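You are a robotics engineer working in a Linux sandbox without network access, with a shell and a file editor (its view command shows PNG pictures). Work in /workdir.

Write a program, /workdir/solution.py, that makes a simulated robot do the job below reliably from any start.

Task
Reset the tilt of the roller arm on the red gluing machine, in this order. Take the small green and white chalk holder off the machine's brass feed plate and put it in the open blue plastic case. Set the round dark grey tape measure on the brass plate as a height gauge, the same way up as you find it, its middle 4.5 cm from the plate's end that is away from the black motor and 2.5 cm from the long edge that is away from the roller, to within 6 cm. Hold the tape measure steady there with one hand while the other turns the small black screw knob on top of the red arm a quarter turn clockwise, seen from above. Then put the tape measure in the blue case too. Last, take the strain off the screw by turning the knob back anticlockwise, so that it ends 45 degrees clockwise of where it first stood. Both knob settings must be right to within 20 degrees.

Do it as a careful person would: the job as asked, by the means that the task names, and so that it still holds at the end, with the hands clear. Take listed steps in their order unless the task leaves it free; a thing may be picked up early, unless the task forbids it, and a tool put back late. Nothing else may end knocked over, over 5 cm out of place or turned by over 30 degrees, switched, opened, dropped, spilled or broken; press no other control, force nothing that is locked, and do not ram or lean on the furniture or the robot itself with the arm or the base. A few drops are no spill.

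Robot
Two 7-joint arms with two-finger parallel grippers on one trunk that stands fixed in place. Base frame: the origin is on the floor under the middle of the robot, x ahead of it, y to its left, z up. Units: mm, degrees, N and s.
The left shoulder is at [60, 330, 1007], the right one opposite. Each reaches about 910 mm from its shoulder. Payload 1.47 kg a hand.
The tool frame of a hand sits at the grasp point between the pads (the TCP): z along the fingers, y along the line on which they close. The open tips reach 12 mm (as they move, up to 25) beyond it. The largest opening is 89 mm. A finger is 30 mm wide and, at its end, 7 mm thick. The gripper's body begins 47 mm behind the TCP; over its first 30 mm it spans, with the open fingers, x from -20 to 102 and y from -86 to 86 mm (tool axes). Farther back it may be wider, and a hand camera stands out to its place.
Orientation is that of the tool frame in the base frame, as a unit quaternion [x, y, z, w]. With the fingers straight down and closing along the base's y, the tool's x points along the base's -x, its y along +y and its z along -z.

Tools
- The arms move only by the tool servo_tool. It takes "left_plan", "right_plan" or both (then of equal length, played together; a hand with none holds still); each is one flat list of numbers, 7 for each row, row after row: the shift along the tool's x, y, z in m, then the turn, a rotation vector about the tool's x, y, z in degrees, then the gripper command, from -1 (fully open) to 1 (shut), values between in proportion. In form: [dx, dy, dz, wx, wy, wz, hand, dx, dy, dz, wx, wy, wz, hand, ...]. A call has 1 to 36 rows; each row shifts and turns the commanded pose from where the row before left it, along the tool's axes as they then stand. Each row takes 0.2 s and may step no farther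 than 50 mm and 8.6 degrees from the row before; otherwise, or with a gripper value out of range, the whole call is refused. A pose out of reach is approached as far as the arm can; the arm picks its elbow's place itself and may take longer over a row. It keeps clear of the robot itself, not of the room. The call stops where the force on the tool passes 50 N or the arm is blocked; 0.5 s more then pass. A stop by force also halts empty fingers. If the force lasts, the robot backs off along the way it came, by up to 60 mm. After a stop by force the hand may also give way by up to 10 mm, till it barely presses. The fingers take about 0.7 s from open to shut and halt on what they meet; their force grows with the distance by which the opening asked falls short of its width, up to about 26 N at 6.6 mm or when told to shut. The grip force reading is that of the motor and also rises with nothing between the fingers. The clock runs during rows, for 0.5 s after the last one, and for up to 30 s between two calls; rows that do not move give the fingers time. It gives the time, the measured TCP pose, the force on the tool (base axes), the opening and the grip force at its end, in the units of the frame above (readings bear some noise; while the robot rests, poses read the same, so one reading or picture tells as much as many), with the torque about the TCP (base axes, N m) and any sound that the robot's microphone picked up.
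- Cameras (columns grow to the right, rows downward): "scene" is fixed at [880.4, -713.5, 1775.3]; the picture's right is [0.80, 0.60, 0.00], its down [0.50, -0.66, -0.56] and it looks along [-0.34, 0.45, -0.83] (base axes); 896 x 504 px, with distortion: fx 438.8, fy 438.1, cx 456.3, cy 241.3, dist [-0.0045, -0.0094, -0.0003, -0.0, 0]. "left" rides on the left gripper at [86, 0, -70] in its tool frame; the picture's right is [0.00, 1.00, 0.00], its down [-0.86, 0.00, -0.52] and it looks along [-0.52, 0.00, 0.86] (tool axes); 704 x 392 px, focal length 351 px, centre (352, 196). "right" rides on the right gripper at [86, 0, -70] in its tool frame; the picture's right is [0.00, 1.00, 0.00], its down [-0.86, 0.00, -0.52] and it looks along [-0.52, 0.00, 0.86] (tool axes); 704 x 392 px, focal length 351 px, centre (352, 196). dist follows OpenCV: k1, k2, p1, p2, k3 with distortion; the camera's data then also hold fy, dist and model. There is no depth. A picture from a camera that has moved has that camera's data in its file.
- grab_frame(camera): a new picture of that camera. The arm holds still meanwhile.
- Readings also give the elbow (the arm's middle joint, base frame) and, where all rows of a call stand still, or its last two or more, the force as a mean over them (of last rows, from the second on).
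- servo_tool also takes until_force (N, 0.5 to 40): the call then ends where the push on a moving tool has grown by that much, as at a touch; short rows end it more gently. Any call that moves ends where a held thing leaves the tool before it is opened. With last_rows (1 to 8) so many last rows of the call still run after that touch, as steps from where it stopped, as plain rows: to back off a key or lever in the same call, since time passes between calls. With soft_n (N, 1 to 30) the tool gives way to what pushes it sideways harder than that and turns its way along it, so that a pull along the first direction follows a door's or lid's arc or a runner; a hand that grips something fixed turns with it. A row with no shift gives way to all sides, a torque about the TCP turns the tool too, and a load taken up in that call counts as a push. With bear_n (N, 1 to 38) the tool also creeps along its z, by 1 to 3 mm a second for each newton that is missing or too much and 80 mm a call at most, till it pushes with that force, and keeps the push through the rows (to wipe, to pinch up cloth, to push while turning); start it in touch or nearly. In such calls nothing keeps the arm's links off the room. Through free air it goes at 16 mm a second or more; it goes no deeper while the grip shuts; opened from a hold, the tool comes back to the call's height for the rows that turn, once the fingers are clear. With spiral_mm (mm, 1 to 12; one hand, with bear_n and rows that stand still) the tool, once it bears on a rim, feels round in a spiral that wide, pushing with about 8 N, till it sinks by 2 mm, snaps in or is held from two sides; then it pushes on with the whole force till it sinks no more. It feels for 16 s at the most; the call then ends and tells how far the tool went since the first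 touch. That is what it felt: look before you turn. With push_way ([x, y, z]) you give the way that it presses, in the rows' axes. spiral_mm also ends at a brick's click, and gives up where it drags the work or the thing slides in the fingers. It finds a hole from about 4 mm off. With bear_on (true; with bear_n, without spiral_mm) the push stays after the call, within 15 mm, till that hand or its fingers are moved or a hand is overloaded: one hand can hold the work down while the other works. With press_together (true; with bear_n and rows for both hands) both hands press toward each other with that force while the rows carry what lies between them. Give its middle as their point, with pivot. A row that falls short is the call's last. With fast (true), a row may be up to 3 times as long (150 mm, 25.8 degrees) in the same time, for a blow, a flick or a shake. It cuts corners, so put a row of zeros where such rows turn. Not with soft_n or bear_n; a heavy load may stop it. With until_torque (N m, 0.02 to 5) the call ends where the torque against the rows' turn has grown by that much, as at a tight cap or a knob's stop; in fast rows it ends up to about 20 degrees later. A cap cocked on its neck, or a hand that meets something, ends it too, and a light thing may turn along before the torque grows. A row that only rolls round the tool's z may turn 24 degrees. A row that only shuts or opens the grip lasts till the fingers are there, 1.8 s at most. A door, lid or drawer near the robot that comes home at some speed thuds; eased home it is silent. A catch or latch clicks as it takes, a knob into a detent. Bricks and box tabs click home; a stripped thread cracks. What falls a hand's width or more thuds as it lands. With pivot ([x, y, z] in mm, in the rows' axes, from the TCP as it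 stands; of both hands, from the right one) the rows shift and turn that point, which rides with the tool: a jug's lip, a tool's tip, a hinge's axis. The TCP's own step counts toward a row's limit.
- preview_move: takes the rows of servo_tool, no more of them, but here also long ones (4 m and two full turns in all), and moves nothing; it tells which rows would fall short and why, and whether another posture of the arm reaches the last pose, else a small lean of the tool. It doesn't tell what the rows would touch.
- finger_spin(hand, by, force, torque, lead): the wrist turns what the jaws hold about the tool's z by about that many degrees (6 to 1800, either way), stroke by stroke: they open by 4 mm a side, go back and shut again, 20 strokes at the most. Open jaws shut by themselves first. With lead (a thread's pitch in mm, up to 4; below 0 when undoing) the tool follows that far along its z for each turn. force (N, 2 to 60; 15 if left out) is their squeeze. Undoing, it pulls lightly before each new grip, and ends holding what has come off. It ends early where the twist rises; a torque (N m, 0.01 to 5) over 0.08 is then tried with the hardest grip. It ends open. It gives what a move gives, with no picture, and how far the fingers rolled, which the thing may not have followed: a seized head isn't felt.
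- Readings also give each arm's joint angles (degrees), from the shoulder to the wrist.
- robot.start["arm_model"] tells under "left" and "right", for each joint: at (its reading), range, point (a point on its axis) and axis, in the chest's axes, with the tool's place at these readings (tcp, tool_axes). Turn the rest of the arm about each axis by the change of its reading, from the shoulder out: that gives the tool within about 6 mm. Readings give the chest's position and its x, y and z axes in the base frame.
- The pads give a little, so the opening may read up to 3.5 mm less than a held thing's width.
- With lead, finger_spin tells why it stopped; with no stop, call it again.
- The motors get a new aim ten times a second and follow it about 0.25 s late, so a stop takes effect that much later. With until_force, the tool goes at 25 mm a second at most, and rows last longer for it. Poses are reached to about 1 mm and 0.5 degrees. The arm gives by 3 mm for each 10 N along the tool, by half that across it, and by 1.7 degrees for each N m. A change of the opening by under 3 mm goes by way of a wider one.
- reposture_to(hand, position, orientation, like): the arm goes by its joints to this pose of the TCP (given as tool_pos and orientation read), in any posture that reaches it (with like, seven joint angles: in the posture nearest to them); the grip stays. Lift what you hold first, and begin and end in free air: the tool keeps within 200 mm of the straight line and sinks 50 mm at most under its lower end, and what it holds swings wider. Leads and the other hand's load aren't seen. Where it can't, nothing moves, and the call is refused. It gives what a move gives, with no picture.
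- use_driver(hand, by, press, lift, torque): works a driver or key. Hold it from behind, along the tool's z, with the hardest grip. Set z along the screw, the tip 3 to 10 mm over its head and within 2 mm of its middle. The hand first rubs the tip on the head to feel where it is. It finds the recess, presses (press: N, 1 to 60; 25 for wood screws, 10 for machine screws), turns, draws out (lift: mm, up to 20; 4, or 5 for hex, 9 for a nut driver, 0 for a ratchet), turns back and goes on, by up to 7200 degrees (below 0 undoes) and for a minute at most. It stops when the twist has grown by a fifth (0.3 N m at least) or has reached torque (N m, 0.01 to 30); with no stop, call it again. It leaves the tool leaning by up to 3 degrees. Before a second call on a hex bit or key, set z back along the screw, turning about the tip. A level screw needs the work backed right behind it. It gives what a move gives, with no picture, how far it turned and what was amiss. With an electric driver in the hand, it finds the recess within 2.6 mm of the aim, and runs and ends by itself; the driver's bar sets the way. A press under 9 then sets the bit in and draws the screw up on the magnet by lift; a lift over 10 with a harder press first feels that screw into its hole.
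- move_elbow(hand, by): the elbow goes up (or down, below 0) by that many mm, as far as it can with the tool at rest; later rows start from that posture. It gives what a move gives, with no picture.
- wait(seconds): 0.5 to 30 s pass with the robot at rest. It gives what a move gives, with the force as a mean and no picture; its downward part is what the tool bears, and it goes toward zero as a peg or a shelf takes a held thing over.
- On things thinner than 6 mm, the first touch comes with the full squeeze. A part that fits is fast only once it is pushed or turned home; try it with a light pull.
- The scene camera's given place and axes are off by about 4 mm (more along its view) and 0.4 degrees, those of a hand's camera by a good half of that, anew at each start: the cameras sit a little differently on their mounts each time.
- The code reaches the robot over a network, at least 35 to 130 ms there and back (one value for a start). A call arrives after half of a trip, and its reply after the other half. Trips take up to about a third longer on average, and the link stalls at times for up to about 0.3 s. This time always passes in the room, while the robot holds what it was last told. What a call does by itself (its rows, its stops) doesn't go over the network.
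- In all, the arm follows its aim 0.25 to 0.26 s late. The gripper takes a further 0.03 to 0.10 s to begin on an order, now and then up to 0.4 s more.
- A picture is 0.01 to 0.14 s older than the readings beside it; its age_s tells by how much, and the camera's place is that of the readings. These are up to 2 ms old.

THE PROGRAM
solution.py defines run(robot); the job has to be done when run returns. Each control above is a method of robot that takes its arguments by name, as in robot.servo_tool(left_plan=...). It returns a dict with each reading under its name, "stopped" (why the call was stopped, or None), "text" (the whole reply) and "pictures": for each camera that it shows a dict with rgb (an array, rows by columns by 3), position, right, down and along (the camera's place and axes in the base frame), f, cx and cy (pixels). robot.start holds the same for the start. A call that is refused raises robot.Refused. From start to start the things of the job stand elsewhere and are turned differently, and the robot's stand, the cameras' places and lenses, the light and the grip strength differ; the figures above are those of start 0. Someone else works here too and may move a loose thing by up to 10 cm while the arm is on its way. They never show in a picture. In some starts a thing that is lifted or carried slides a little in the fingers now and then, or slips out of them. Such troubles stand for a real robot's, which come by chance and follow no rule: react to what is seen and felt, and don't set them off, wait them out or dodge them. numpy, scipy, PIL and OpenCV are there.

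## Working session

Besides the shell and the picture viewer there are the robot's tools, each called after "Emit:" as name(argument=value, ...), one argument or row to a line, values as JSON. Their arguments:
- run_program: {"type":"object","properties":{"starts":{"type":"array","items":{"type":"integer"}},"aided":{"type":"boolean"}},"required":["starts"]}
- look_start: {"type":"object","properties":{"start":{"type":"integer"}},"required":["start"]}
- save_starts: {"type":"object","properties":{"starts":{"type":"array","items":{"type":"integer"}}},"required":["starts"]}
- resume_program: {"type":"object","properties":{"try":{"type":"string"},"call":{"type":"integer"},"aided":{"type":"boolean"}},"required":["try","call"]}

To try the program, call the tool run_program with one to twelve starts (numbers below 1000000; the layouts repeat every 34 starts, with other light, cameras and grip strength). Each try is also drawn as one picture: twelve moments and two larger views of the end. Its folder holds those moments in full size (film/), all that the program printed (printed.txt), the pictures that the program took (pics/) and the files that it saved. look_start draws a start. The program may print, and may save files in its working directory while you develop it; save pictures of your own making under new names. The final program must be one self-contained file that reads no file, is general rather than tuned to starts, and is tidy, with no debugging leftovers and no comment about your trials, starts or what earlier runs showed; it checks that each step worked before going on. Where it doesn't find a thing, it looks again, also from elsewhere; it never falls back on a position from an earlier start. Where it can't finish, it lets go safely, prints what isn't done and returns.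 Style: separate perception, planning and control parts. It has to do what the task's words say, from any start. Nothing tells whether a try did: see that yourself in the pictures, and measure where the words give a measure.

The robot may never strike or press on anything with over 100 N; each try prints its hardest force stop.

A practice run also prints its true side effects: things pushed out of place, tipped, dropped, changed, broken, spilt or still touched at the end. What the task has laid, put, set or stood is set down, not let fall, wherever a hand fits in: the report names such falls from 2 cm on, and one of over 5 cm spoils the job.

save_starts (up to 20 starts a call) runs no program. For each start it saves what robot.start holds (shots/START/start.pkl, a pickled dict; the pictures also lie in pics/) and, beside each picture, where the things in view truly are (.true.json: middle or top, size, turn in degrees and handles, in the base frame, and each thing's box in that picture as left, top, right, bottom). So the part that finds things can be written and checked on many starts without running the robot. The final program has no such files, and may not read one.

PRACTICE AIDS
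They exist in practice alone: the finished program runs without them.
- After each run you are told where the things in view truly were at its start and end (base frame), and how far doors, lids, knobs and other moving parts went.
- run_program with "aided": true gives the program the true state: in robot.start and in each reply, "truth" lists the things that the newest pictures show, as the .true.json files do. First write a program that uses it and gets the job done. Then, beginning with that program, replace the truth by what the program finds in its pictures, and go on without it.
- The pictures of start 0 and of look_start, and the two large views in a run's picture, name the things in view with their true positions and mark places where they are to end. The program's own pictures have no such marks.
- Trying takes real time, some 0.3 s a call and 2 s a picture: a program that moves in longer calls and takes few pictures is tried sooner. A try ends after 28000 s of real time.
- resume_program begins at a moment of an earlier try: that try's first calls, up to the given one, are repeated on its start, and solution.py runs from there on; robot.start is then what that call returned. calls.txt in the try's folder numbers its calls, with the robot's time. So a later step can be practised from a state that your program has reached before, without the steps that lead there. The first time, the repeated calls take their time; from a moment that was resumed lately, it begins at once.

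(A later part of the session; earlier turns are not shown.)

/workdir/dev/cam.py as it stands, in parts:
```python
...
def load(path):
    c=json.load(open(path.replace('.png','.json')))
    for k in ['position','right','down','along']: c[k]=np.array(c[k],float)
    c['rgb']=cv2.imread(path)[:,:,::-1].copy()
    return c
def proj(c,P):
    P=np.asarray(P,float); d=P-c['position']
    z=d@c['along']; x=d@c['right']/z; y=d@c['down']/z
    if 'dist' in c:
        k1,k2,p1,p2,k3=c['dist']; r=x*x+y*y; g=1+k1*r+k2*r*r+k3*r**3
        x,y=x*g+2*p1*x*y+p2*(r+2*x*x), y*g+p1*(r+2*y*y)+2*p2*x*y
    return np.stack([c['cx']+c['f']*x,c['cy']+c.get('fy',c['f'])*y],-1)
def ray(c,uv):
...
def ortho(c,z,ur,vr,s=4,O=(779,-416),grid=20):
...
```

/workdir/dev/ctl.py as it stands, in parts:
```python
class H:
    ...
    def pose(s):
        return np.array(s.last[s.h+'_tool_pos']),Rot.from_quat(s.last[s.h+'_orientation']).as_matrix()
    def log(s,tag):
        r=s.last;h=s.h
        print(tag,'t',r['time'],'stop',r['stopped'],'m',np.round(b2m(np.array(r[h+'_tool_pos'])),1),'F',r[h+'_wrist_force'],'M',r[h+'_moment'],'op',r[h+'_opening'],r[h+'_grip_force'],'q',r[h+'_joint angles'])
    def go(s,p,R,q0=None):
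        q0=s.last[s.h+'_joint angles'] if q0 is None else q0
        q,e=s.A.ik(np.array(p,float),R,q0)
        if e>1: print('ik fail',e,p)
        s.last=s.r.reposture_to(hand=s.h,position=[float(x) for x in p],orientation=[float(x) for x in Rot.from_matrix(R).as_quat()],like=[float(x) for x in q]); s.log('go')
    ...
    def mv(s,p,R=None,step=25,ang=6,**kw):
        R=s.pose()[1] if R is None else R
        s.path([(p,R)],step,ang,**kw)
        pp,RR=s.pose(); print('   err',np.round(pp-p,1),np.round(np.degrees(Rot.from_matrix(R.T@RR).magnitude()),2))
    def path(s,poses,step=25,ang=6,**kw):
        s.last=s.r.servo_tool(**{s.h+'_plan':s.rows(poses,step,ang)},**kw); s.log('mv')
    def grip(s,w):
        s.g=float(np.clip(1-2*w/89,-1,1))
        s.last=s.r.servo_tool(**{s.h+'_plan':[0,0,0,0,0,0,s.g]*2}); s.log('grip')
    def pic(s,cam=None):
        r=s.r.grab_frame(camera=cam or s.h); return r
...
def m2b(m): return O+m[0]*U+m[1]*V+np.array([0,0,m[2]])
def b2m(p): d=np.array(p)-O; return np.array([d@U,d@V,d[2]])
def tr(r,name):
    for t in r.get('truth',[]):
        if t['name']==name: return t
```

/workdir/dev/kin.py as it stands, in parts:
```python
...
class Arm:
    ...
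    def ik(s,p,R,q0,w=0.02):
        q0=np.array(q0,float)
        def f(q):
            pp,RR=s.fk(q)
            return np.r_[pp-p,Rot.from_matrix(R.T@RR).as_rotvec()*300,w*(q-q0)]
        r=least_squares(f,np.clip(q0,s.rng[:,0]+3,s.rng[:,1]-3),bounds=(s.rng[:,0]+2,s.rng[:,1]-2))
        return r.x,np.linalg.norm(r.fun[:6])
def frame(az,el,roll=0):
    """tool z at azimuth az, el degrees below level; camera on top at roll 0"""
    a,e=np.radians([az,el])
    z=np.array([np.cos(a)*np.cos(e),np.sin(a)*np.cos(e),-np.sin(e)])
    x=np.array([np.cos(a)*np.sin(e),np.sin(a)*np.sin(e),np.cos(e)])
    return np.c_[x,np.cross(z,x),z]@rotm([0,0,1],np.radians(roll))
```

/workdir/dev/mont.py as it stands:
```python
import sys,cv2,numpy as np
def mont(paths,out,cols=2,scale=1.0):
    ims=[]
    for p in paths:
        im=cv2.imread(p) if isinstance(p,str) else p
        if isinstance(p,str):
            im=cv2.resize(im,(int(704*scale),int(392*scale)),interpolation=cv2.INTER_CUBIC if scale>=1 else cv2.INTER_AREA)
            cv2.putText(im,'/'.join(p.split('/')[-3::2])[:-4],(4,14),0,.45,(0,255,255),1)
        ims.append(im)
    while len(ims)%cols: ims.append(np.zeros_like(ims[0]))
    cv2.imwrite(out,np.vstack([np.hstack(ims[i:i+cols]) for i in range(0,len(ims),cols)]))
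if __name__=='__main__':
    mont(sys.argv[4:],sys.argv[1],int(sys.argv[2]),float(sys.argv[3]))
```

```bash
cd /workdir
cat > dev/e3.py <<'E'
def look(cam_m,tgt_m,roll):
    c=m2b(cam_m); t=m2b(tgt_m); a=(t-c)/np.linalg.norm(t-c)
    up=np.array([np.cos(np.radians(roll)),np.sin(np.radians(roll)),0.6*0])
    dn=-(up-a*(up@a)); dn/=np.linalg.norm(dn); rt=np.cross(dn,a)
    C=np.c_[rt,dn,a]; T=np.c_[[0,1,0],[-.8553,0,-.5181],[-.5181,0,.8553]]
    R=Rot.from_matrix(C@T.T).as_matrix()
    return c-R@np.array([86,0,-70]),R
def run(robot):
    R=H(robot,'right'); L=H(robot,'left')
    qr=[-15,30,0,80,0,0,0]; ql=[45,30,0,80,0,0,0]
    L.go([350,330,1150],frame(0,70),ql)
    R.go([600,-420,1150],frame(-15,60),qr)
    R.log=lambda t:None
    for cam,tg,ro in [([0,0,1250],[60,20,880],-10),([0,0,1250],[60,20,880],45),([0,0,1250],[60,20,880],-60),([-80,-80,1250],[60,20,880],90),([-80,-60,1250],[0,20,880],-110),
        ([-60,0,1120],[-20,20,880],45),([-60,0,1120],[-20,20,880],-45),([20,20,1120],[20,30,880],0),([90,0,1140],[100,30,880],0),([160,-20,1150],[171,-10,900],-15),([171,-24,1130],[190,-24,963],-15),
        ([120,-130,1100],[171,0,900],20),([0,-150,1100],[20,20,880],30),([-180,-40,1080],[-40,30,880],-30),([-60,120,1130],[0,70,880],-30),([40,90,1150],[100,60,880],-10),([-100,-200,1300],[0,0,800],0),([-300,-200,1300],[-300,100,720],30),([-200,-300,1300],[0,-300,720],-30)]:
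        p,Rr=look(cam,tg,ro)
        q,e=R.A.ik(p,Rr,qr)
        if e>1 or p[2]<1015: print('skip',cam,round(e),p.round()); continue
        R.go(p,Rr,q); R.pic()
    R.go(m2b([-60,-50,1050]),frame(0,70),qr)
    p0,R0=R.pose(); print(p0-m2b([-60,-50,1050]))
    cur=np.zeros(3)
    for d in [(0,0,0),(0,0,0),(20,0,0),(0,0,0),(1,0,0),(1,0,0),(1,0,0),(-1,0,0),(-1,0,0),(0,1,0),(0,1,0),(0,0,1),(0,0,1),(0,0,-1),(0,30,0),(0,-30,0),(0,30,0),(0,-30,0),(-21,-2,-1)]:
        R.last=robot.servo_tool(right_plan=[x/1000 for x in d]+[0,0,0,-1]); cur+=d
        p,Rr=R.pose(); print(d,np.round(R0.T@(p-p0)-cur,1),np.round(np.degrees(Rot.from_matrix(R0.T@Rr).as_rotvec()),2))
E
cat dev/kin.py dev/ctl.py dev/e3.py > solution.py
```

```text
(no output)
```

Emit:
run_program(
  starts=[0],
)

```text
start 0: the program ran to its end; ended at 60 s after 46 calls; force stops 0; side effects: none; picture: runs/005_start0/film.png
truly, at the start (base frame, mm): chalk holder middle [798.0, -420.0, 887.0], turned -22.0 degrees; blue case top [685.0, 55.0, 724.0], turned 44.0 degrees; tape measure middle [412.0, -163.0, 753.0], turned 173.0 degrees; brass feed plate top [779.0, -416.0, 881.0], turned -135.0 degrees; roller gap knob middle [883.0, -554.0, 963.0], turned to -0.0 degrees (shut -180.0, open 540.0)
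truly, at the end (base frame, mm): chalk holder middle [798.0, -420.0, 887.0], turned -22.0 degrees; blue case top [685.0, 55.0, 724.0], turned 44.0 degrees; tape measure middle [412.0, -163.0, 753.0], turned 173.0 degrees; brass feed plate top [779.0, -416.0, 881.0], turned -135.0 degrees; roller gap knob middle [883.0, -554.0, 963.0], turned to -0.0 degrees (shut -180.0, open 540.0); pressure roller middle [830.0, -397.0, 912.0], turned to 0.0 degrees (shut 0.0, open 360.0); glue roller middle [820.0, -387.0, 859.0], turned to 0.0 degrees (shut 0.0, open 360.0); glue valve middle [934.0, -566.0, 936.0], turned to 65.0 degrees (shut 65.0, open 0.0); size 41 left insole middle [691.0, -371.0, 752.0]; size 41 left insole middle [676.0, -385.0, 750.0]; size 41 left insole middle [671.0, -491.0, 756.0]; size 41 left insole middle [666.0, -404.0, 744.0]; pressure arm middle [954.0, -528.0, 912.0], turned to -0.0 degrees (shut 0.0, open 14.0); size 41 right insole middle [761.0, -307.0, 756.0]; size 41 left insole middle [660.0, -433.0, 736.0]; size 41 right insole middle [769.0, -293.0, 754.0]
truly, parts that move: roller gap knob turns from -180 (shut) to 540 (open) degrees: -0 at the start, -0 to -0 on the way, -0 at the end; pressure roller turns from 0 (shut) to 360 (open) degrees: 0 at the start, 0 to 0 on the way, 0 at the end; glue roller turns from 0 (shut) to 360 (open) degrees: 0 at the start, 0 to 0 on the way, 0 at the end; glue valve turns from 65 (shut) to 0 (open) degrees: 65 at the start, 65 to 65 on the way, 65 at the end; pressure arm turns from 0 (shut) to 14 (open) degrees: -0 at the start, -0 to -0 on the way, -0 at the end; gap screw slides from -3 (shut) to 7 (open) mm: -0 at the start, -0 to -0 on the way, -0 at the end
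go t 3.6 stop None m [-831.1  224.1 1149.3] F [0.1, 0.4, 0.2] M [0.03, 0.0, 0.0] op 88.5 0.1 q [13.2, -51.5, -6.7, 132.9, -8.1, 78.7, 8.3]
go t 7.3 stop None m [-123.5 -129.  1150.1] F [0.7, 0.6, 0.0] M [0.01, -0.02, 0.01] op 88.8 0.1 q [-8.2, -8.5, -0.1, 107.7, -4.2, 51.0, 8.5]
skip [-80, -60, 1250] 17 [ 722. -367. 1154.]
skip [-60, 0, 1120] 0 [ 729. -406. 1014.]
skip [-60, 0, 1120] 0 [ 729. -353. 1011.]
skip [20, 20, 1120] 0 [ 773. -413. 1015.]
skip [120, -130, 1100] 0 [ 798. -578.  993.]
skip [0, -150, 1100] 0 [ 696. -495.  995.]
skip [-180, -40, 1080] 0 [ 660. -319.  976.]
[-0.51825407 -0.27106781 -0.1       ]
(0, 0, 0) [ 0.4 -0.4  0.4] [0. 0. 0.]
(0, 0, 0) [ 0.4 -0.3  0.4] [0. 0. 0.]
(20, 0, 0) [-1.1  0.8 -0.3] [0. 0. 0.]
(0, 0, 0) [-1.3  0.9 -0.2] [0. 0. 0.]
(1, 0, 0) [-0.9  0.4  0. ] [0. 0. 0.]
(1, 0, 0) [-0.3  0.4  0.5] [0. 0. 0.]
(1, 0, 0) [-1.   0.4 -0.7] [0. 0. 0.]
(-1, 0, 0) [-0.1  0.4 -0.5] [0. 0. 0.]
(-1, 0, 0) [-0.9  0.2  0.5] [0. 0. 0.]
(0, 1, 0) [-0.1  0.3  0.5] [0. 0. 0.]
(0, 1, 0) [ 0.7  0.1 -0.2] [0. 0. 0.]
(0, 0, 1) [0.3 0.1 0.3] [0. 0. 0.]
(0, 0, 1) [0.5 0.8 0.7] [0. 0. 0.]
(0, 0, -1) [ 1.3 -0.5 -0.6] [0. 0. 0.]
(0, 30, 0) [ 0.9 -0.1 -0.3] [ 0.34 -0.25  0.06]
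(0, -30, 0) [ 1.9 -1.4 -0.8] [ 0.36 -0.25 -0.05]
(0, 30, 0) [ 2.9 -0.3 -1.3] [ 0.34 -0.25  0.06]
(0, -30, 0) [ 2.6  0.7 -1.7] [ 0.34 -0.25  0.06]
(-21, -2, -1) [ 2.3  0.9 -1.7] [ 0.36 -0.25 -0.05]
```

```bash
cd /workdir; cat > dev/ba.py <<'E'
import sys,glob; sys.path.insert(0,'/workdir/dev')
from cam import *
from scipy.spatial.transform import Rotation as Rot
from scipy.optimize import least_squares
np.set_printoptions(precision=2,suppress=True)
def corrected(c,e):
    C=np.c_[c['right'],c['down'],c['along']]; C=Rot.from_matrix(C).as_matrix()
    d=dict(c); d['position']=c['position']+C@e[:3]; C=C@Rot.from_rotvec(np.radians(e[3:6])).as_matrix()
    d['right'],d['down'],d['along']=C.T
    if len(e)>6: d['f']=c['f']*(1+e[6]/100)
    return d
def ba(files,extra=0):
    C=[load(f) for f in files]; sift=cv2.SIFT_create(1500); K=[]
    for c in C:
        g=cv2.cvtColor(c['rgb'],cv2.COLOR_RGB2GRAY); m=np.full(g.shape,255,np.uint8); m[250:,80:235]=0; m[250:,470:630]=0
        k,d=sift.detectAndCompute(g,m); K.append((np.array([p.pt for p in k])+0.25,d))
    bf=cv2.BFMatcher(); M=[]
    def epi(a,b,pa,pb):
        ra,rb=ray(a,pa),ray(b,pb); t=b['position']-a['position']; n=np.cross(t,ra); n/=np.linalg.norm(n,axis=1,keepdims=True)
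        return (n*rb).sum(1)*350
    for i in range(len(C)):
        for j in range(i):
            if np.linalg.norm(C[i]['position']-C[j]['position'])<40: continue
            m=[(a.queryIdx,a.trainIdx) for a,b in bf.knnMatch(K[i][1],K[j][1],2) if a.distance<.7*b.distance]
            if len(m)<15: continue
            m=np.array(m); pa,pb=K[i][0][m[:,0]],K[j][0][m[:,1]]
            ok=abs(epi(C[i],C[j],pa,pb))<8
            if ok.sum()>12: M.append((i,j,pa[ok],pb[ok]))
    def f(e):
        D=[corrected(c,e) for c in C]
        return np.concatenate([epi(D[i],D[j],pa,pb) for i,j,pa,pb in M])
    r=least_squares(f,np.zeros(6+extra),loss='cauchy',f_scale=.4)
    print(len(M),len(r.fun),'med before',np.median(abs(f(np.zeros(6)))),'after',np.median(abs(r.fun)),r.x, np.sqrt(np.diag(np.linalg.inv(r.jac.T@r.jac)))*.4)
    return r.x
if __name__=='__main__':
    a=sorted(glob.glob('runs/005_start0/pics/*_right.png'))[1:]; b=sorted(glob.glob('runs/003_start0/pics/*_right.png'))[1:]
    print([x[-13:-10] for x in a])
    ba(a); ba(b); ba(a+b); ba(a+b,1)
E
python3 dev/ba.py; python3 dev/mont.py dev/a.png 3 0.9 $(ls runs/005_start0/pics/*_right.png | tail -12)
```

```text
['005', '008', '010', '013', '015', '018', '020', '023', '025', '028', '030', '032']
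61 3980 med before 0.8011204131019689 after 0.16061396855761856 [ 0.67  0.18 -1.45 -0.16 -0.21 -0.04] [0.07 0.07 0.09 0.01 0.01 0.01]
27 1998 med before 0.2797234315575443 after 0.17301846995475476 [ 1.02  0.62 -0.5  -0.21 -0.24 -0.03] [0.36 0.17 0.19 0.02 0.02 0.01]
164 12729 med before 0.5755323750600699 after 0.17680548984654945 [ 0.67  0.12 -1.25 -0.18 -0.21 -0.03] [0.05 0.05 0.05 0.   0.   0.  ]
164 12729 med before 0.5755323750600699 after 0.17792692198761104 [ 0.7   0.19 -1.48 -0.17 -0.22 -0.03  0.07] [0.05 0.05 0.08 0.01 0.   0.   0.02]
```

View /workdir/dev/a.png

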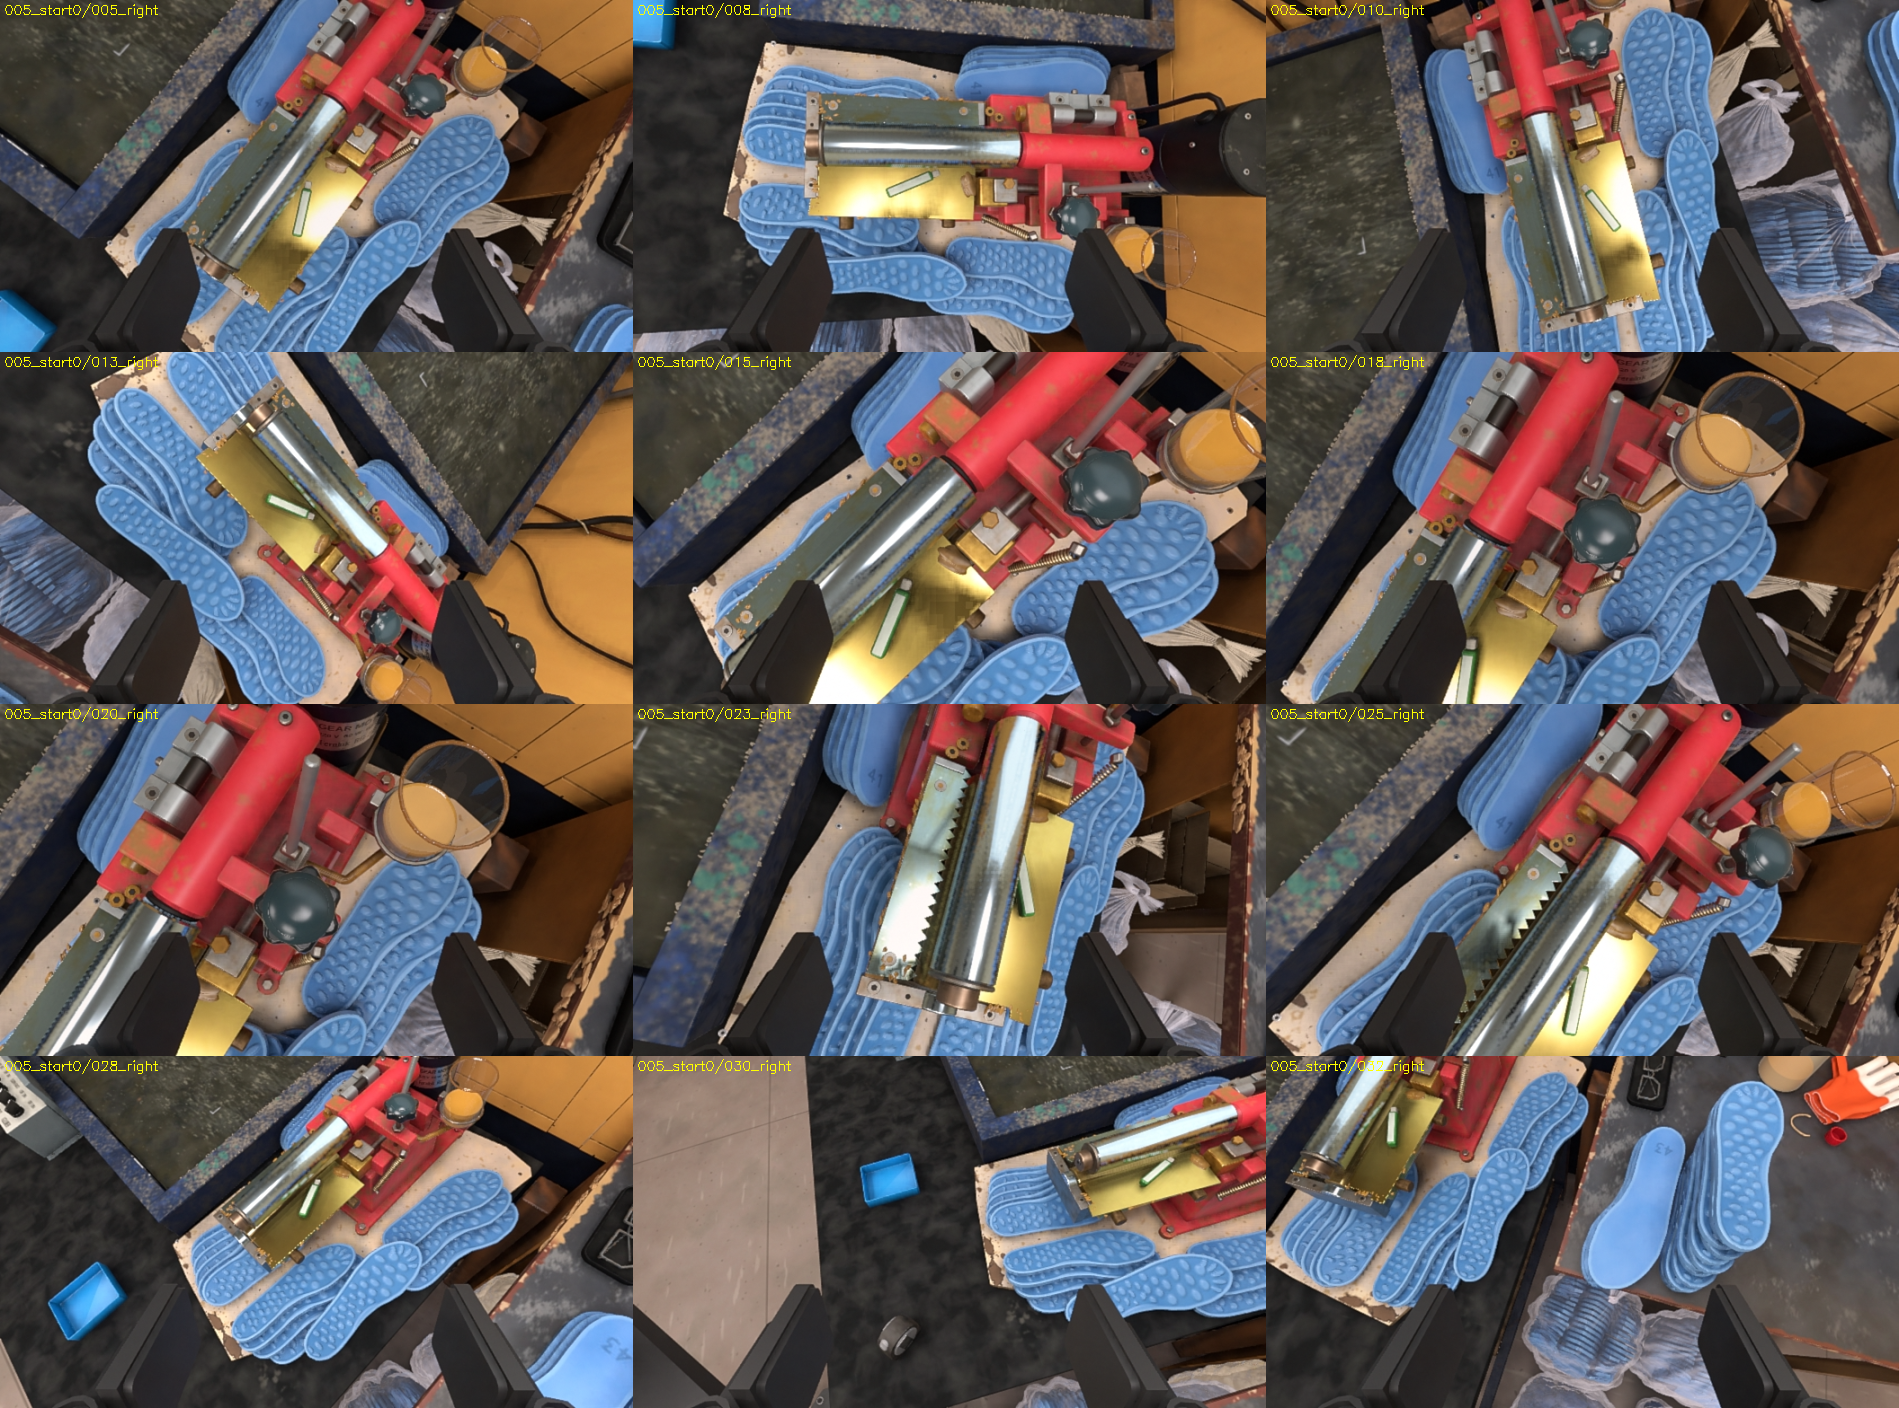

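```bash
cd /workdir
cat > dev/meas.py <<'E'
import sys,glob; sys.path.insert(0,'/workdir/dev')
from ba import *
from scipy.optimize import minimize
from scipy.ndimage import map_coordinates
E0=np.array([.67,.15,-1.35,-.17,-.21,-.03])
C={}
for r in ['005','003']:
    for f in sorted(glob.glob(f'runs/{r}_start0/pics/*_right.png'))[1:]:
        c=corrected(load(f),E0); c['f32']=cv2.GaussianBlur(c['rgb'].astype(np.float32),(0,0),.7); C[r[2]+f[-12:-10]]=c
def samp(c,uv):
    uv=uv.astype(np.float32)-.5
    return cv2.remap(c['f32'],uv[None,:,0],uv[None,:,1],cv2.INTER_LINEAR,borderMode=cv2.BORDER_REPLICATE)[0]
def seg(c,a,b,d):
    A,B=proj(c,m2b(np.array([a,b]))); t=np.linspace(.05,.95,40)[:,None]; p=A+t*(B-A); n=(B-A)[::-1]*[1,-1]; n/=np.linalg.norm(n)
    g=np.linalg.norm(samp(c,p+d*n)-samp(c,p-d*n),axis=1)
    return np.mean(np.tanh(g/90))
def fitline(name,a,b,views,free):
    x0=np.r_[a,b].astype(float)
    def mk(x):
        y=x0.copy()
        for xi,idx in zip(x,free): y[list(idx)]+=xi
        return y
    x=np.zeros(len(free))
    for d in (2.5,1.5,.8):
        x=minimize(lambda x:-sum(seg(C[k],mk(x)[:3],mk(x)[3:],d) for k in views),x,method='Nelder-Mead',options=dict(initial_simplex=x+np.r_[np.zeros((1,len(x))),np.eye(len(x))*d*.6],xatol=.02,fatol=1e-4)).x
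    y=mk(x); print(name,y.round(1),[round(float(seg(C[k],y[:3],y[3:],.8)),2) for k in views])
def fitcyl(name,a,b,r,views):
    def sc(x,d):
        A=np.array([a[0],a[1]+x[0],a[2]+x[1]]);B=np.array([b[0],b[1]+x[2],b[2]+x[3]]); s=0
        for k in views:
            c=C[k]; e=b2m(c['position'])-A; ax=(B-A)/np.linalg.norm(B-A); e-=ax*(e@ax); D=np.linalg.norm(e); e/=D; w=np.cross(ax,e); R=r+x[4]
            for sg in (1,-1):
                o=R*(e*R/D+sg*w*np.sqrt(1-R*R/D/D)); s+=seg(c,A+o,B+o,d)
        return -s
    x=np.zeros(5)
    for d in (2.5,1.5,.8): x=minimize(sc,x,args=(d,),method='Nelder-Mead',options=dict(initial_simplex=x+np.r_[np.zeros((1,5)),np.eye(5)*d*.6],xatol=.02,fatol=1e-4)).x
    print(name,a[0],a[1]+x[0],a[2]+x[1],b[0],b[1]+x[2],b[2]+x[3],r+x[4])
if __name__=='__main__':
    al=['505','508','510','513','523','525','528','530','305','312','314','319','321']
    fitline('plate outer',(-96,-26,881),(90,-31,881),al,[(1,),(4,),(2,),(5,)])
    fitline('plate far',(90,-30,881),(90,-8,881),al+['515','518'],[(0,),(3,),(2,5)])
    fitline('plate tab',(-96,-25,881),(-96,-8,881),al,[(0,3),(2,5)])
    fitline('plate near',(-88,10,881),(-88,30,881),al,[(0,3),(2,5)])
    fitline('bracket',(-105,-5,875),(-105,110,875),['505','508','510','513','523','319','321'],[(0,),(3,),(2,5)])
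    fitline('farplate',(-88,111,878),(95,111,878),['505','508','510','513','515','518','305','309','312','321'],[(1,),(4,),(2,5)])
    fitline('cross near',(158,-50,923),(158,20,923),['505','508','510','515','525','305','309','312','314','316','321'],[(0,),(3,),(2,5)])
    fitline('cross end',(159,-54,923),(179,-54,923),['505','510','523','305','309','312','321'],[(1,4),(2,5)])
    fitcyl('roller',(-70,49.5,914),(115,49.5,911),22,al)
    fitcyl('arm',(185,49.5,912),(270,49.5,912),23,['505','508','513','515','518','520','525','307','309','316'])
    cv2.imwrite('dev/a.png',np.vstack([ortho(C['508'],900,(-130,380),(-110,140),3),ortho(C['520'],963,(110,365),(-75,25),6,grid=10)]))
E
python3 dev/meas.py
```

```text
plate outer [-96.  -26.7 880.4  90.  -33.4 880.8] [0.68, 0.76, 0.86, 0.63, 0.6, 0.48, 0.5, 0.87, 0.63, 0.57, 0.46, 0.7, 0.71]
plate far [ 87.7 -30.  881.2  88.7  -8.  881.2] [0.82, 0.84, 0.83, 0.93, 0.79, 0.66, 0.91, 0.66, 0.76, 0.87, 0.66, 0.12, 0.43, 0.94, 0.36]
plate tab [-98.3 -25.  881.3 -98.3  -8.  881.3] [0.55, 0.65, 0.66, 0.55, 0.56, 0.1, 0.44, 0.68, 0.59, 0.01, 0.09, 0.61, 0.81]
plate near [-90.6  10.  882.4 -90.6  30.  882.4] [0.46, 0.51, 0.62, 0.32, 0.31, 0.03, 0.2, 0.35, 0.41, 0.14, 0.48, 0.62, 0.85]
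bracket [-105.5   -5.   873.1 -106.   110.   873.1] [0.39, 0.56, 0.55, 0.45, 0.57, 0.68, 0.72]
farplate [-88.  112.7 877.   95.  110.5 877. ] [0.47, 0.52, 0.47, 0.72, 0.62, 0.56, 0.51, 0.32, 0.46, 0.64]
cross near [158.3 -50.  920.3 160.7  20.  920.3] [0.43, 0.52, 0.4, 0.31, 0.24, 0.41, 0.38, 0.48, 0.37, 0.35, 0.5]
cross end [159.  -52.9 920.5 179.  -52.9 920.5] [0.48, 0.47, 0.82, 0.53, 0.6, 0.65, 0.35]
roller -70 49.23979253828721 912.0925775283449 115 49.33116805265435 912.1821851888515 23.273904058164938
arm 185 54.40734156343547 910.7143216100335 270 53.02988766520252 914.0528819655731 27.924464601544337
```

View /workdir/dev/a.png

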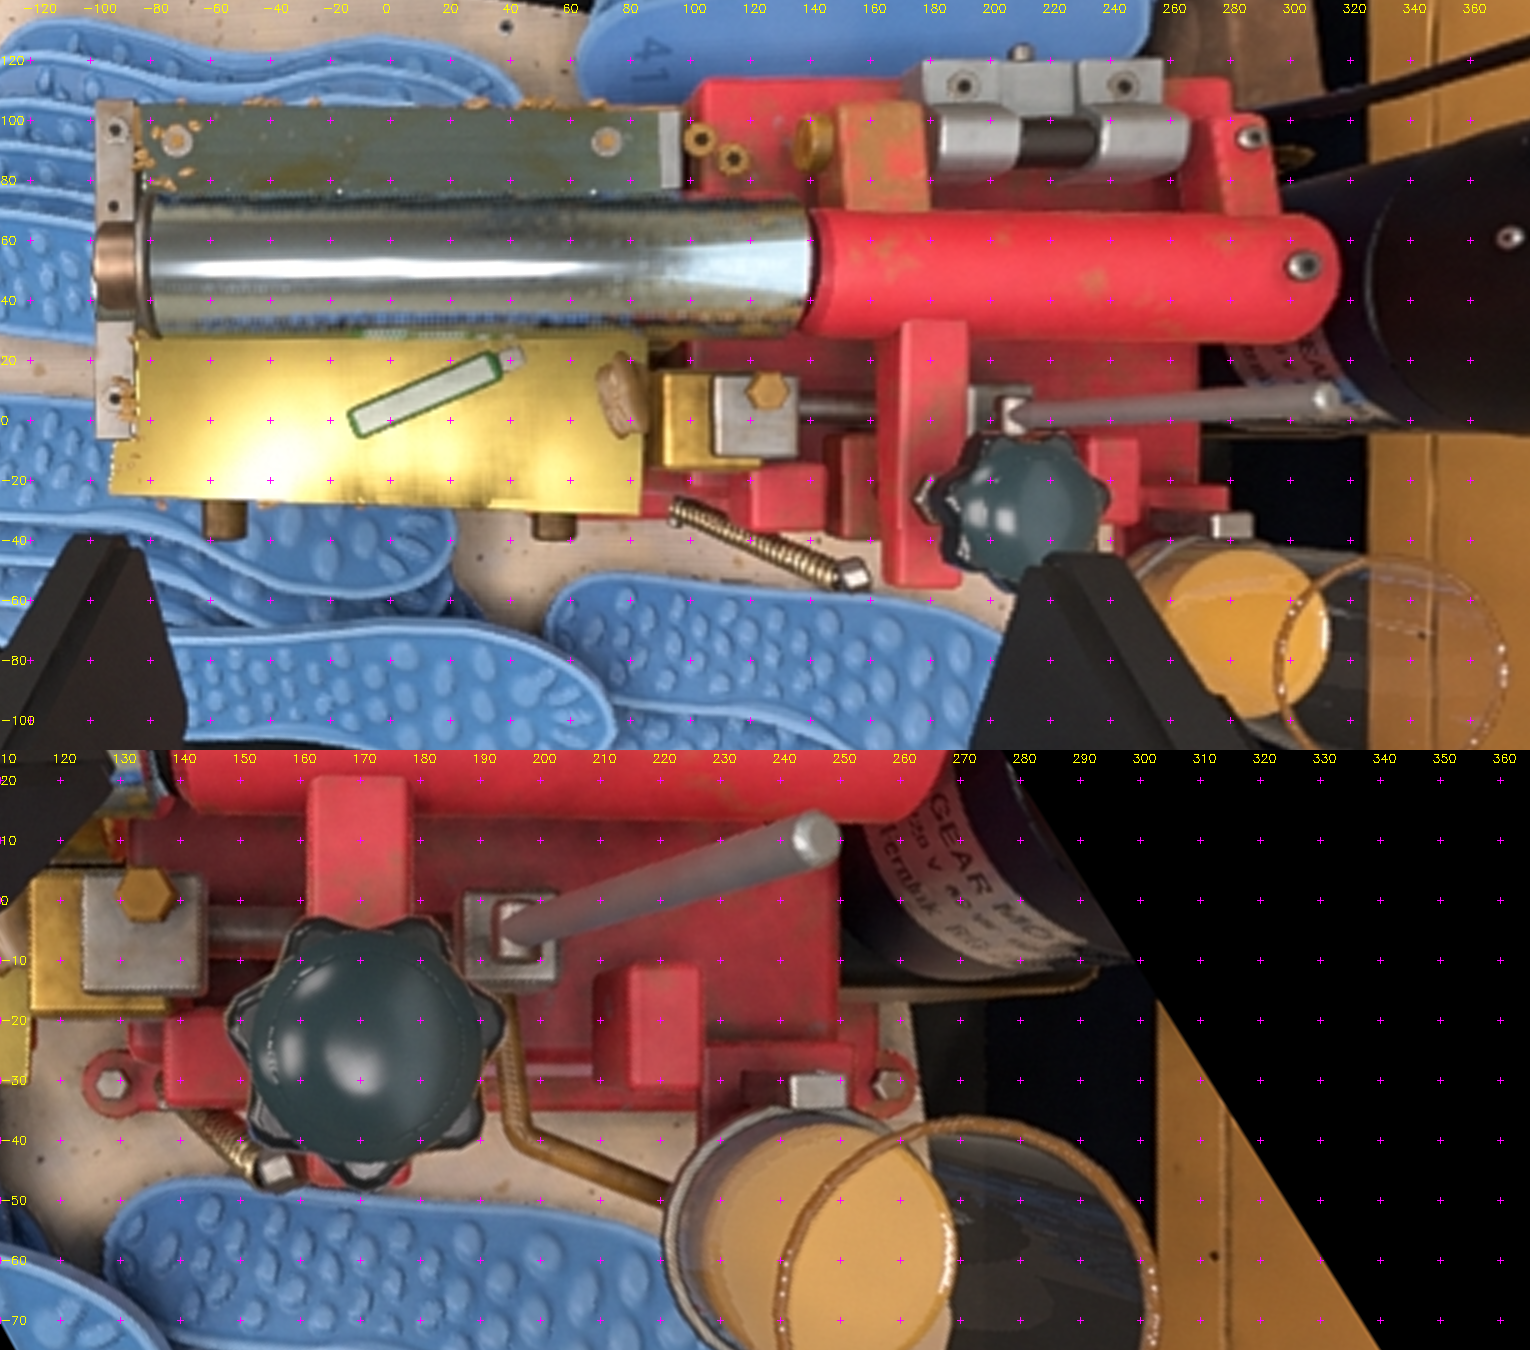

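```bash
cd /workdir
cat > dev/e4.py <<'E'
def run(robot):
    R=H(robot,'right'); L=H(robot,'left')
    qr=[-15,30,0,80,0,0,0]; ql=[45,30,0,80,0,0,0]
    L.go([350,330,1150],frame(0,70),ql)
    t=tr(robot.start,'tape measure'); c=np.array(t['centre'])
    Rg=frame(t['yaw']-180,90)
    R.go(c+[0,0,250],Rg,qr)
    R.mv(c+[0,0,70],Rg)
    R.mv(c+[0,0,14],Rg)
    R.grip(0)
    R.mv(c+[0,0,230],Rg)
    P=m2b([-85,-8,881+33.5+14]); Rp=frame(-46,90)
    R.mv(P+[0,0,40],Rp)
    R.mv(P+[0,0,8],Rp)
    R.mv(P+[0,0,-6],Rp,step=2,until_force=2.5)
    R.pic()
    R.grip(42)
    R.mv(P+[0,0,100],Rp)
    t=tr(R.pic(),'tape measure'); print(t,b2m(t['centre']))
    R.go(m2b([60,-110,1100]),frame(-10,45),qr)
    S=np.array([60,330,1007.]); az=np.degrees(np.arctan2(*(np.array(t['centre'])-S)[1::-1])); Rl=frame(az,24); d=frame(az,0)[:,2]
    def at(r): return np.array([*(S+d*r)[:2],912.5])
    L.go(at(830)+[0,0,30],Rl,ql); L.pic()
    L.grip(50)
    L.mv(at(880),Rl); L.pic()
    for r in (898,901,903,905):
        L.mv(at(r),Rl,step=5); print('reach',np.linalg.norm(L.pose()[0]-S))
    L.grip(0); L.grip(0)
    print('reach',np.linalg.norm(L.pose()[0]-S))
    t=tr(L.pic(),'tape measure'); print(t,b2m(t['centre']))
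    K=m2b([170.7,-24,965])
    R.go(m2b([150,-34,1030]),frame(-15,45),qr); R.pic()
    for k in range(2):
        Rk=frame(8,35)
        R.mv(K-Rk[:,2]*40,Rk); R.grip(66)
        R.mv(K,Rk); R.pic()
        R.grip(0); print(tr(R.pic(),'roller gap knob')['now'])
        for a in (-7,-22,-37):
            R.mv(K,frame(a,35),ang=4); print(tr(R.pic(),'roller gap knob')['now'], 'sound' in R.last['text'])
        R.grip(66); print(tr(R.pic(),'roller gap knob')['now'])
        R.mv(K-frame(-37,35)[:,2]*40)
    R.mv(m2b([150,-34,1030]),frame(-15,45)); R.grip(89); R.pic()
    R.pic('scene')
    L.last=R.last; L.log('L')
    t=tr(L.pic(),'tape measure'); print(t,b2m(t['centre']))
E
cat dev/kin.py dev/ctl.py dev/e4.py > solution.py
```

```text
(no output)
```

Emit:
run_program(
  starts=[0],
  aided=true,
)

```text
start 0: the program ran to its end; ended at 70 s after 63 calls; force stops 0; side effects: tape measure is still touched; picture: runs/006_start0/film.png
truly, at the start (base frame, mm): chalk holder middle [798.0, -420.0, 887.0], turned -22.0 degrees; blue case top [685.0, 55.0, 724.0], turned 44.0 degrees; tape measure middle [412.0, -163.0, 753.0], turned 173.0 degrees; brass feed plate top [779.0, -416.0, 881.0], turned -135.0 degrees; roller gap knob middle [883.0, -554.0, 963.0], turned to -0.0 degrees (shut -180.0, open 540.0)
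truly, at the end (base frame, mm): chalk holder middle [798.0, -420.0, 887.0], turned -22.0 degrees; blue case top [685.0, 55.0, 724.0], turned 44.0 degrees; tape measure middle [715.0, -362.0, 915.0], turned 132.0 degrees; roller gap knob middle [883.0, -554.0, 963.0], turned to 89.0 degrees (shut -180.0, open 540.0); glue valve middle [934.0, -566.0, 936.0], turned to 65.0 degrees (shut 65.0, open 0.0); pressure arm middle [954.0, -528.0, 912.0], turned to 0.5 degrees (shut 0.0, open 14.0); glue roller middle [820.0, -387.0, 859.0], turned to 0.0 degrees (shut 0.0, open 360.0); pressure roller middle [830.0, -397.0, 912.0], turned to -0.3 degrees (shut 0.0, open 360.0); size 41 left insole middle [691.0, -371.0, 752.0]; size 41 left insole middle [676.0, -385.0, 750.0]; size 41 right insole middle [761.0, -307.0, 756.0]; size 41 right insole middle [769.0, -293.0, 754.0]; size 41 left insole middle [666.0, -404.0, 744.0]; size 41 right insole middle [785.0, -286.0, 753.0]; size 41 right insole middle [804.0, -281.0, 751.0]; size 41 left insole middle [660.0, -433.0, 736.0]
truly, parts that move: roller gap knob turns from -180 (shut) to 540 (open) degrees: -0 at the start, -0 to 89 on the way, 89 at the end; pressure roller turns from 0 (shut) to 360 (open) degrees: 0 at the start, -0.3 to 0 on the way, -0.3 at the end; glue roller turns from 0 (shut) to 360 (open) degrees: 0 at the start, 0 to 0 on the way, 0 at the end; glue valve turns from 65 (shut) to 0 (open) degrees: 65 at the start, 65 to 65 on the way, 65 at the end; pressure arm turns from 0 (shut) to 14 (open) degrees: -0 at the start, -0 to 0.5 on the way, 0.5 at the end
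12.2, 18.2, 29.9]
   err [-0.4 -1.2  0. ] 0.23
44.4 False
grip t 51.9 stop None m [171.3 -25.4 965.1] F [0.4, -0.5, -0.3] M [-0.03, 0.03, 0.03] op 66.5 0.1 q [7.9, 62.6, -40.3, 57.6, 12.1, 18.2, 29.9]
44.4
mv t 53.0 stop None m [134.8 -23.3 989.1] F [0.4, -0.8, 0.0] M [0.0, -0.01, -0.03] op 66.5 0.1 q [16.4, 54.9, -44.3, 70.9, 10.6, 15.3, 30.7]
   err [1.2 6.2 1.2] 0.69
mv t 55.4 stop None m [151.  -51.2 988.2] F [-0.4, -0.2, -0.4] M [0.01, -0.01, 0.0] op 66.5 0.0 q [-41.6, 51.8, 36.8, 70.3, 7.8, 16.3, -43.9]
   err [-0.7 -0.8  0.3] 0.39
grip t 57.1 stop None m [151.5 -51.9 988. ] F [-0.3, 0.1, -0.3] M [-0.04, -0.02, -0.03] op 66.5 0.1 q [-41.7, 52.0, 36.9, 70.1, 7.8, 16.4, -44.0]
mv t 58.0 stop None m [172.  -23.6 966.4] F [0.3, -0.6, 0.3] M [0.02, 0.03, 0.02] op 66.5 0.0 q [-34.2, 60.6, 32.6, 56.0, 5.4, 19.7, -42.0]
   err [ 1.2 -0.6  1.4] 0.29
grip t 59.4 stop None m [172.  -23.8 966.6] F [2.9, -1.0, 0.3] M [0.05, 0.23, 0.03] op 45.4 25.9 q [-34.2, 60.4, 32.5, 56.3, 5.4, 19.4, -42.0]
44.4
mv t 60.8 stop None m [172.  -24.1 966.5] F [5.6, -3.9, 2.9] M [0.03, 0.1, 0.02] op 45.4 26.0 q [-23.1, 55.0, 13.1, 62.7, 6.0, 8.8, -19.7]
   err [ 0.9 -1.   1.5] 0.28
59.1 False
mv t 62.2 stop None m [172.  -24.3 966.6] F [8.8, -6.9, 2.5] M [-0.07, -0.22, 0.06] op 45.4 25.8 q [-5.2, 55.3, -15.8, 63.0, 7.7, 8.4, 7.6]
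   err [ 0.8 -1.1  1.6] 0.23
74.5 False
mv t 63.7 stop None m [172.  -24.3 966.7] F [13.9, -7.5, 5.3] M [-0.1, -0.1, 0.05] op 45.4 25.6 q [6.9, 61.7, -38.1, 57.9, 8.3, 17.5, 31.7]
   err [ 0.7 -1.1  1.7] 0.47
88.9 False
grip t 65.4 stop None m [172.  -24.5 966.7] F [0.7, -0.9, -0.1] M [0.01, 0.02, -0.03] op 66.0 0.1 q [6.8, 61.8, -38.2, 57.7, 8.2, 17.6, 31.9]
89.0
mv t 66.5 stop None m [133.2 -27.7 981.5] F [-0.1, -0.2, 0.5] M [0.02, 0.04, 0.0] op 66.0 0.1 q [15.0, 53.4, -41.5, 72.8, 6.9, 13.8, 32.4]
   err [-3.   4.2 -6.4] 0.69
mv t 68.2 stop None m [ 149.9  -33.4 1030.6] F [0.0, -0.4, -0.7] M [0.01, -0.01, -0.02] op 66.0 0.1 q [-9.6, 47.6, -9.6, 57.9, 11.7, 30.1, -5.9]
   err [0.4 0.5 0.6] 0.08
grip t 69.4 stop None m [ 149.8  -33.3 1030.6] F [-0.1, 0.1, -0.1] M [-0.01, 0.0, 0.0] op 88.6 0.0 q [-9.6, 47.6, -9.6, 57.9, 11.7, 30.1, -5.9]
L t 69.4 stop None m [-134.    -5.2  912.8] F [-0.3, -1.1, 0.1] M [-0.06, 0.02, 0.01] op 32.0 25.8 q [46.4, 85.4, 0.2, 22.9, -1.0, 5.9, 0.7]
{'name': 'tape measure', 'centre': [715.0, -362.0, 915.0], 'size': [72.0, 32.0, 67.0], 'yaw': 132.0, 'tilt': 0, 'foot_top_z': [881.0, 948.0]} [-83.43860018  -7.07106781 915.        ]
```

```bash
cd /workdir; R=$(ls -d runs/* | tail -1); echo $R; sed 's/ q \[.*//; s/stop None//; s/the force on the tool changed.*got//' $R/printed.txt | grep -v "^   err" | cut -c1-190 | tail -n +8
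```

```text
runs/006_start0
mv t 19.5  m [-85.3  -9.5 936.8] F [1.0, 0.5, -2.3] M [-0.03, 0.02, -0.02] op 32.0 25.3
mv t 21.6 stop stopped in row 8 (right hand):  m [-84.   -6.8 927.6] F [0.8, -0.1, -1.7] M [-0.03, -0.01, 0.0] op 32.0 25.7
grip t 22.8  m [-84.9  -8.1 927.8] F [-1.4, -1.2, 1.0] M [-0.03, 0.02, -0.05] op 41.3 0.0
mv t 24.3  m [ -85.3   -7.4 1026.1] F [0.5, 0.4, -0.8] M [0.04, 0.02, 0.03] op 41.4 0.1
{'name': 'tape measure', 'centre': [714.0, -361.0, 915.0], 'size': [72.0, 32.0, 67.0], 'yaw': 134.0, 'tilt': 0, 'foot_top_z': [881.0, 948.0]} [-84.85281374  -7.07106781 915.        ]
go t 26.5  m [  59.5 -109.5 1100.1] F [0.3, 0.9, 0.3] M [-0.03, 0.01, 0.0] op 41.4 0.1
go t 29.5  m [-205.9   -4.   943.1] F [1.1, -0.1, 0.3] M [-0.01, 0.04, 0.02] op 88.5 0.1
grip t 30.9  m [-206.1   -4.   942.3] F [-0.7, 0.5, 0.2] M [0.01, 0.02, 0.01] op 50.1 0.1
mv t 32.2  m [-156.3   -6.1  912.8] F [0.8, 0.5, -0.8] M [0.0, 0.02, 0.02] op 50.1 0.0
mv t 33.6  m [-138.1   -5.4  912.3] F [0.4, 0.3, 0.2] M [0.02, 0.02, 0.01] op 50.1 0.0
reach 903.12744394133
mv t 34.5  m [-135.1   -5.9  912.6] F [-0.7, 1.0, 0.7] M [-0.01, 0.01, -0.01] op 50.1 0.0
reach 906.0601580469146
mv t 35.4  m [-134.3   -4.9  913.1] F [-0.6, 0.0, -1.0] M [-0.01, 0.03, 0.02] op 50.1 0.1
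reach 906.8251319852136
mv t 36.2  m [-134.3   -4.9  912.7] F [0.1, 0.2, 0.4] M [0.0, 0.01, 0.03] op 50.1 0.1
reach 906.8666384866079
grip t 37.3  m [-134.3   -4.9  912.8] F [-0.5, -0.6, 0.4] M [-0.02, -0.01, -0.01] op 32.0 26.0
grip t 38.3  m [-134.3   -4.9  912.8] F [-0.5, -0.1, 0.1] M [-0.02, -0.02, -0.02] op 32.0 25.5
reach 906.8562454987009
{'name': 'tape measure', 'centre': [715.0, -361.0, 915.0], 'size': [72.0, 32.0, 67.0], 'yaw': 132.0, 'tilt': 0, 'foot_top_z': [881.0, 948.0]} [-84.14570696  -6.36396103 915.        ]
go t 39.8  m [ 149.7  -34.3 1030.6] F [-0.7, -0.9, 0.7] M [0.0, 0.03, 0.0] op 41.4 0.1
mv t 41.6  m [151.3 -50.3 987.4] F [0.4, 0.3, 0.0] M [0.02, -0.03, 0.02] op 41.4 0.0
grip t 42.7  m [151.1 -49.9 987.5] F [0.0, 0.3, 0.3] M [0.03, 0.01, -0.02] op 65.4 0.0
mv t 44.4  m [170.8 -22.6 964.3] F [0.7, -0.5, 0.1] M [-0.04, -0.01, -0.01] op 65.4 0.1
grip t 45.8  m [171.8 -24.7 964.4] F [-2.5, -2.8, -0.3] M [0.0, 0.21, 0.01] op 44.6 25.9
-0.0
mv t 47.5  m [171.6 -25.  964.5] F [4.0, -4.1, 0.6] M [0.03, 0.1, -0.05] op 44.6 25.0
14.4 False
mv t 48.9  m [171.5 -25.1 964.6] F [1.0, -4.7, -1.1] M [-0.05, -0.11, 0.12] op 44.6 25.8
29.8 False
mv t 50.3  m [171.3 -25.2 965. ] F [3.7, -6.3, -0.7] M [0.37, -0.11, 0.04] op 44.6 25.6
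44.4 False
grip t 51.9  m [171.3 -25.4 965.1] F [0.4, -0.5, -0.3] M [-0.03, 0.03, 0.03] op 66.5 0.1
44.4
mv t 53.0  m [134.8 -23.3 989.1] F [0.4, -0.8, 0.0] M [0.0, -0.01, -0.03] op 66.5 0.1
mv t 55.4  m [151.  -51.2 988.2] F [-0.4, -0.2, -0.4] M [0.01, -0.01, 0.0] op 66.5 0.0
grip t 57.1  m [151.5 -51.9 988. ] F [-0.3, 0.1, -0.3] M [-0.04, -0.02, -0.03] op 66.5 0.1
mv t 58.0  m [172.  -23.6 966.4] F [0.3, -0.6, 0.3] M [0.02, 0.03, 0.02] op 66.5 0.0
grip t 59.4  m [172.  -23.8 966.6] F [2.9, -1.0, 0.3] M [0.05, 0.23, 0.03] op 45.4 25.9
44.4
mv t 60.8  m [172.  -24.1 966.5] F [5.6, -3.9, 2.9] M [0.03, 0.1, 0.02] op 45.4 26.0
59.1 False
mv t 62.2  m [172.  -24.3 966.6] F [8.8, -6.9, 2.5] M [-0.07, -0.22, 0.06] op 45.4 25.8
74.5 False
mv t 63.7  m [172.  -24.3 966.7] F [13.9, -7.5, 5.3] M [-0.1, -0.1, 0.05] op 45.4 25.6
88.9 False
grip t 65.4  m [172.  -24.5 966.7] F [0.7, -0.9, -0.1] M [0.01, 0.02, -0.03] op 66.0 0.1
89.0
mv t 66.5  m [133.2 -27.7 981.5] F [-0.1, -0.2, 0.5] M [0.02, 0.04, 0.0] op 66.0 0.1
mv t 68.2  m [ 149.9  -33.4 1030.6] F [0.0, -0.4, -0.7] M [0.01, -0.01, -0.02] op 66.0 0.1
grip t 69.4  m [ 149.8  -33.3 1030.6] F [-0.1, 0.1, -0.1] M [-0.01, 0.0, 0.0] op 88.6 0.0
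L t 69.4  m [-134.    -5.2  912.8] F [-0.3, -1.1, 0.1] M [-0.06, 0.02, 0.01] op 32.0 25.8
{'name': 'tape measure', 'centre': [715.0, -362.0, 915.0], 'size': [72.0, 32.0, 67.0], 'yaw': 132.0, 'tilt': 0, 'foot_top_z': [881.0, 948.0]} [-83.43860018  -7.07106781 915.        ]
```

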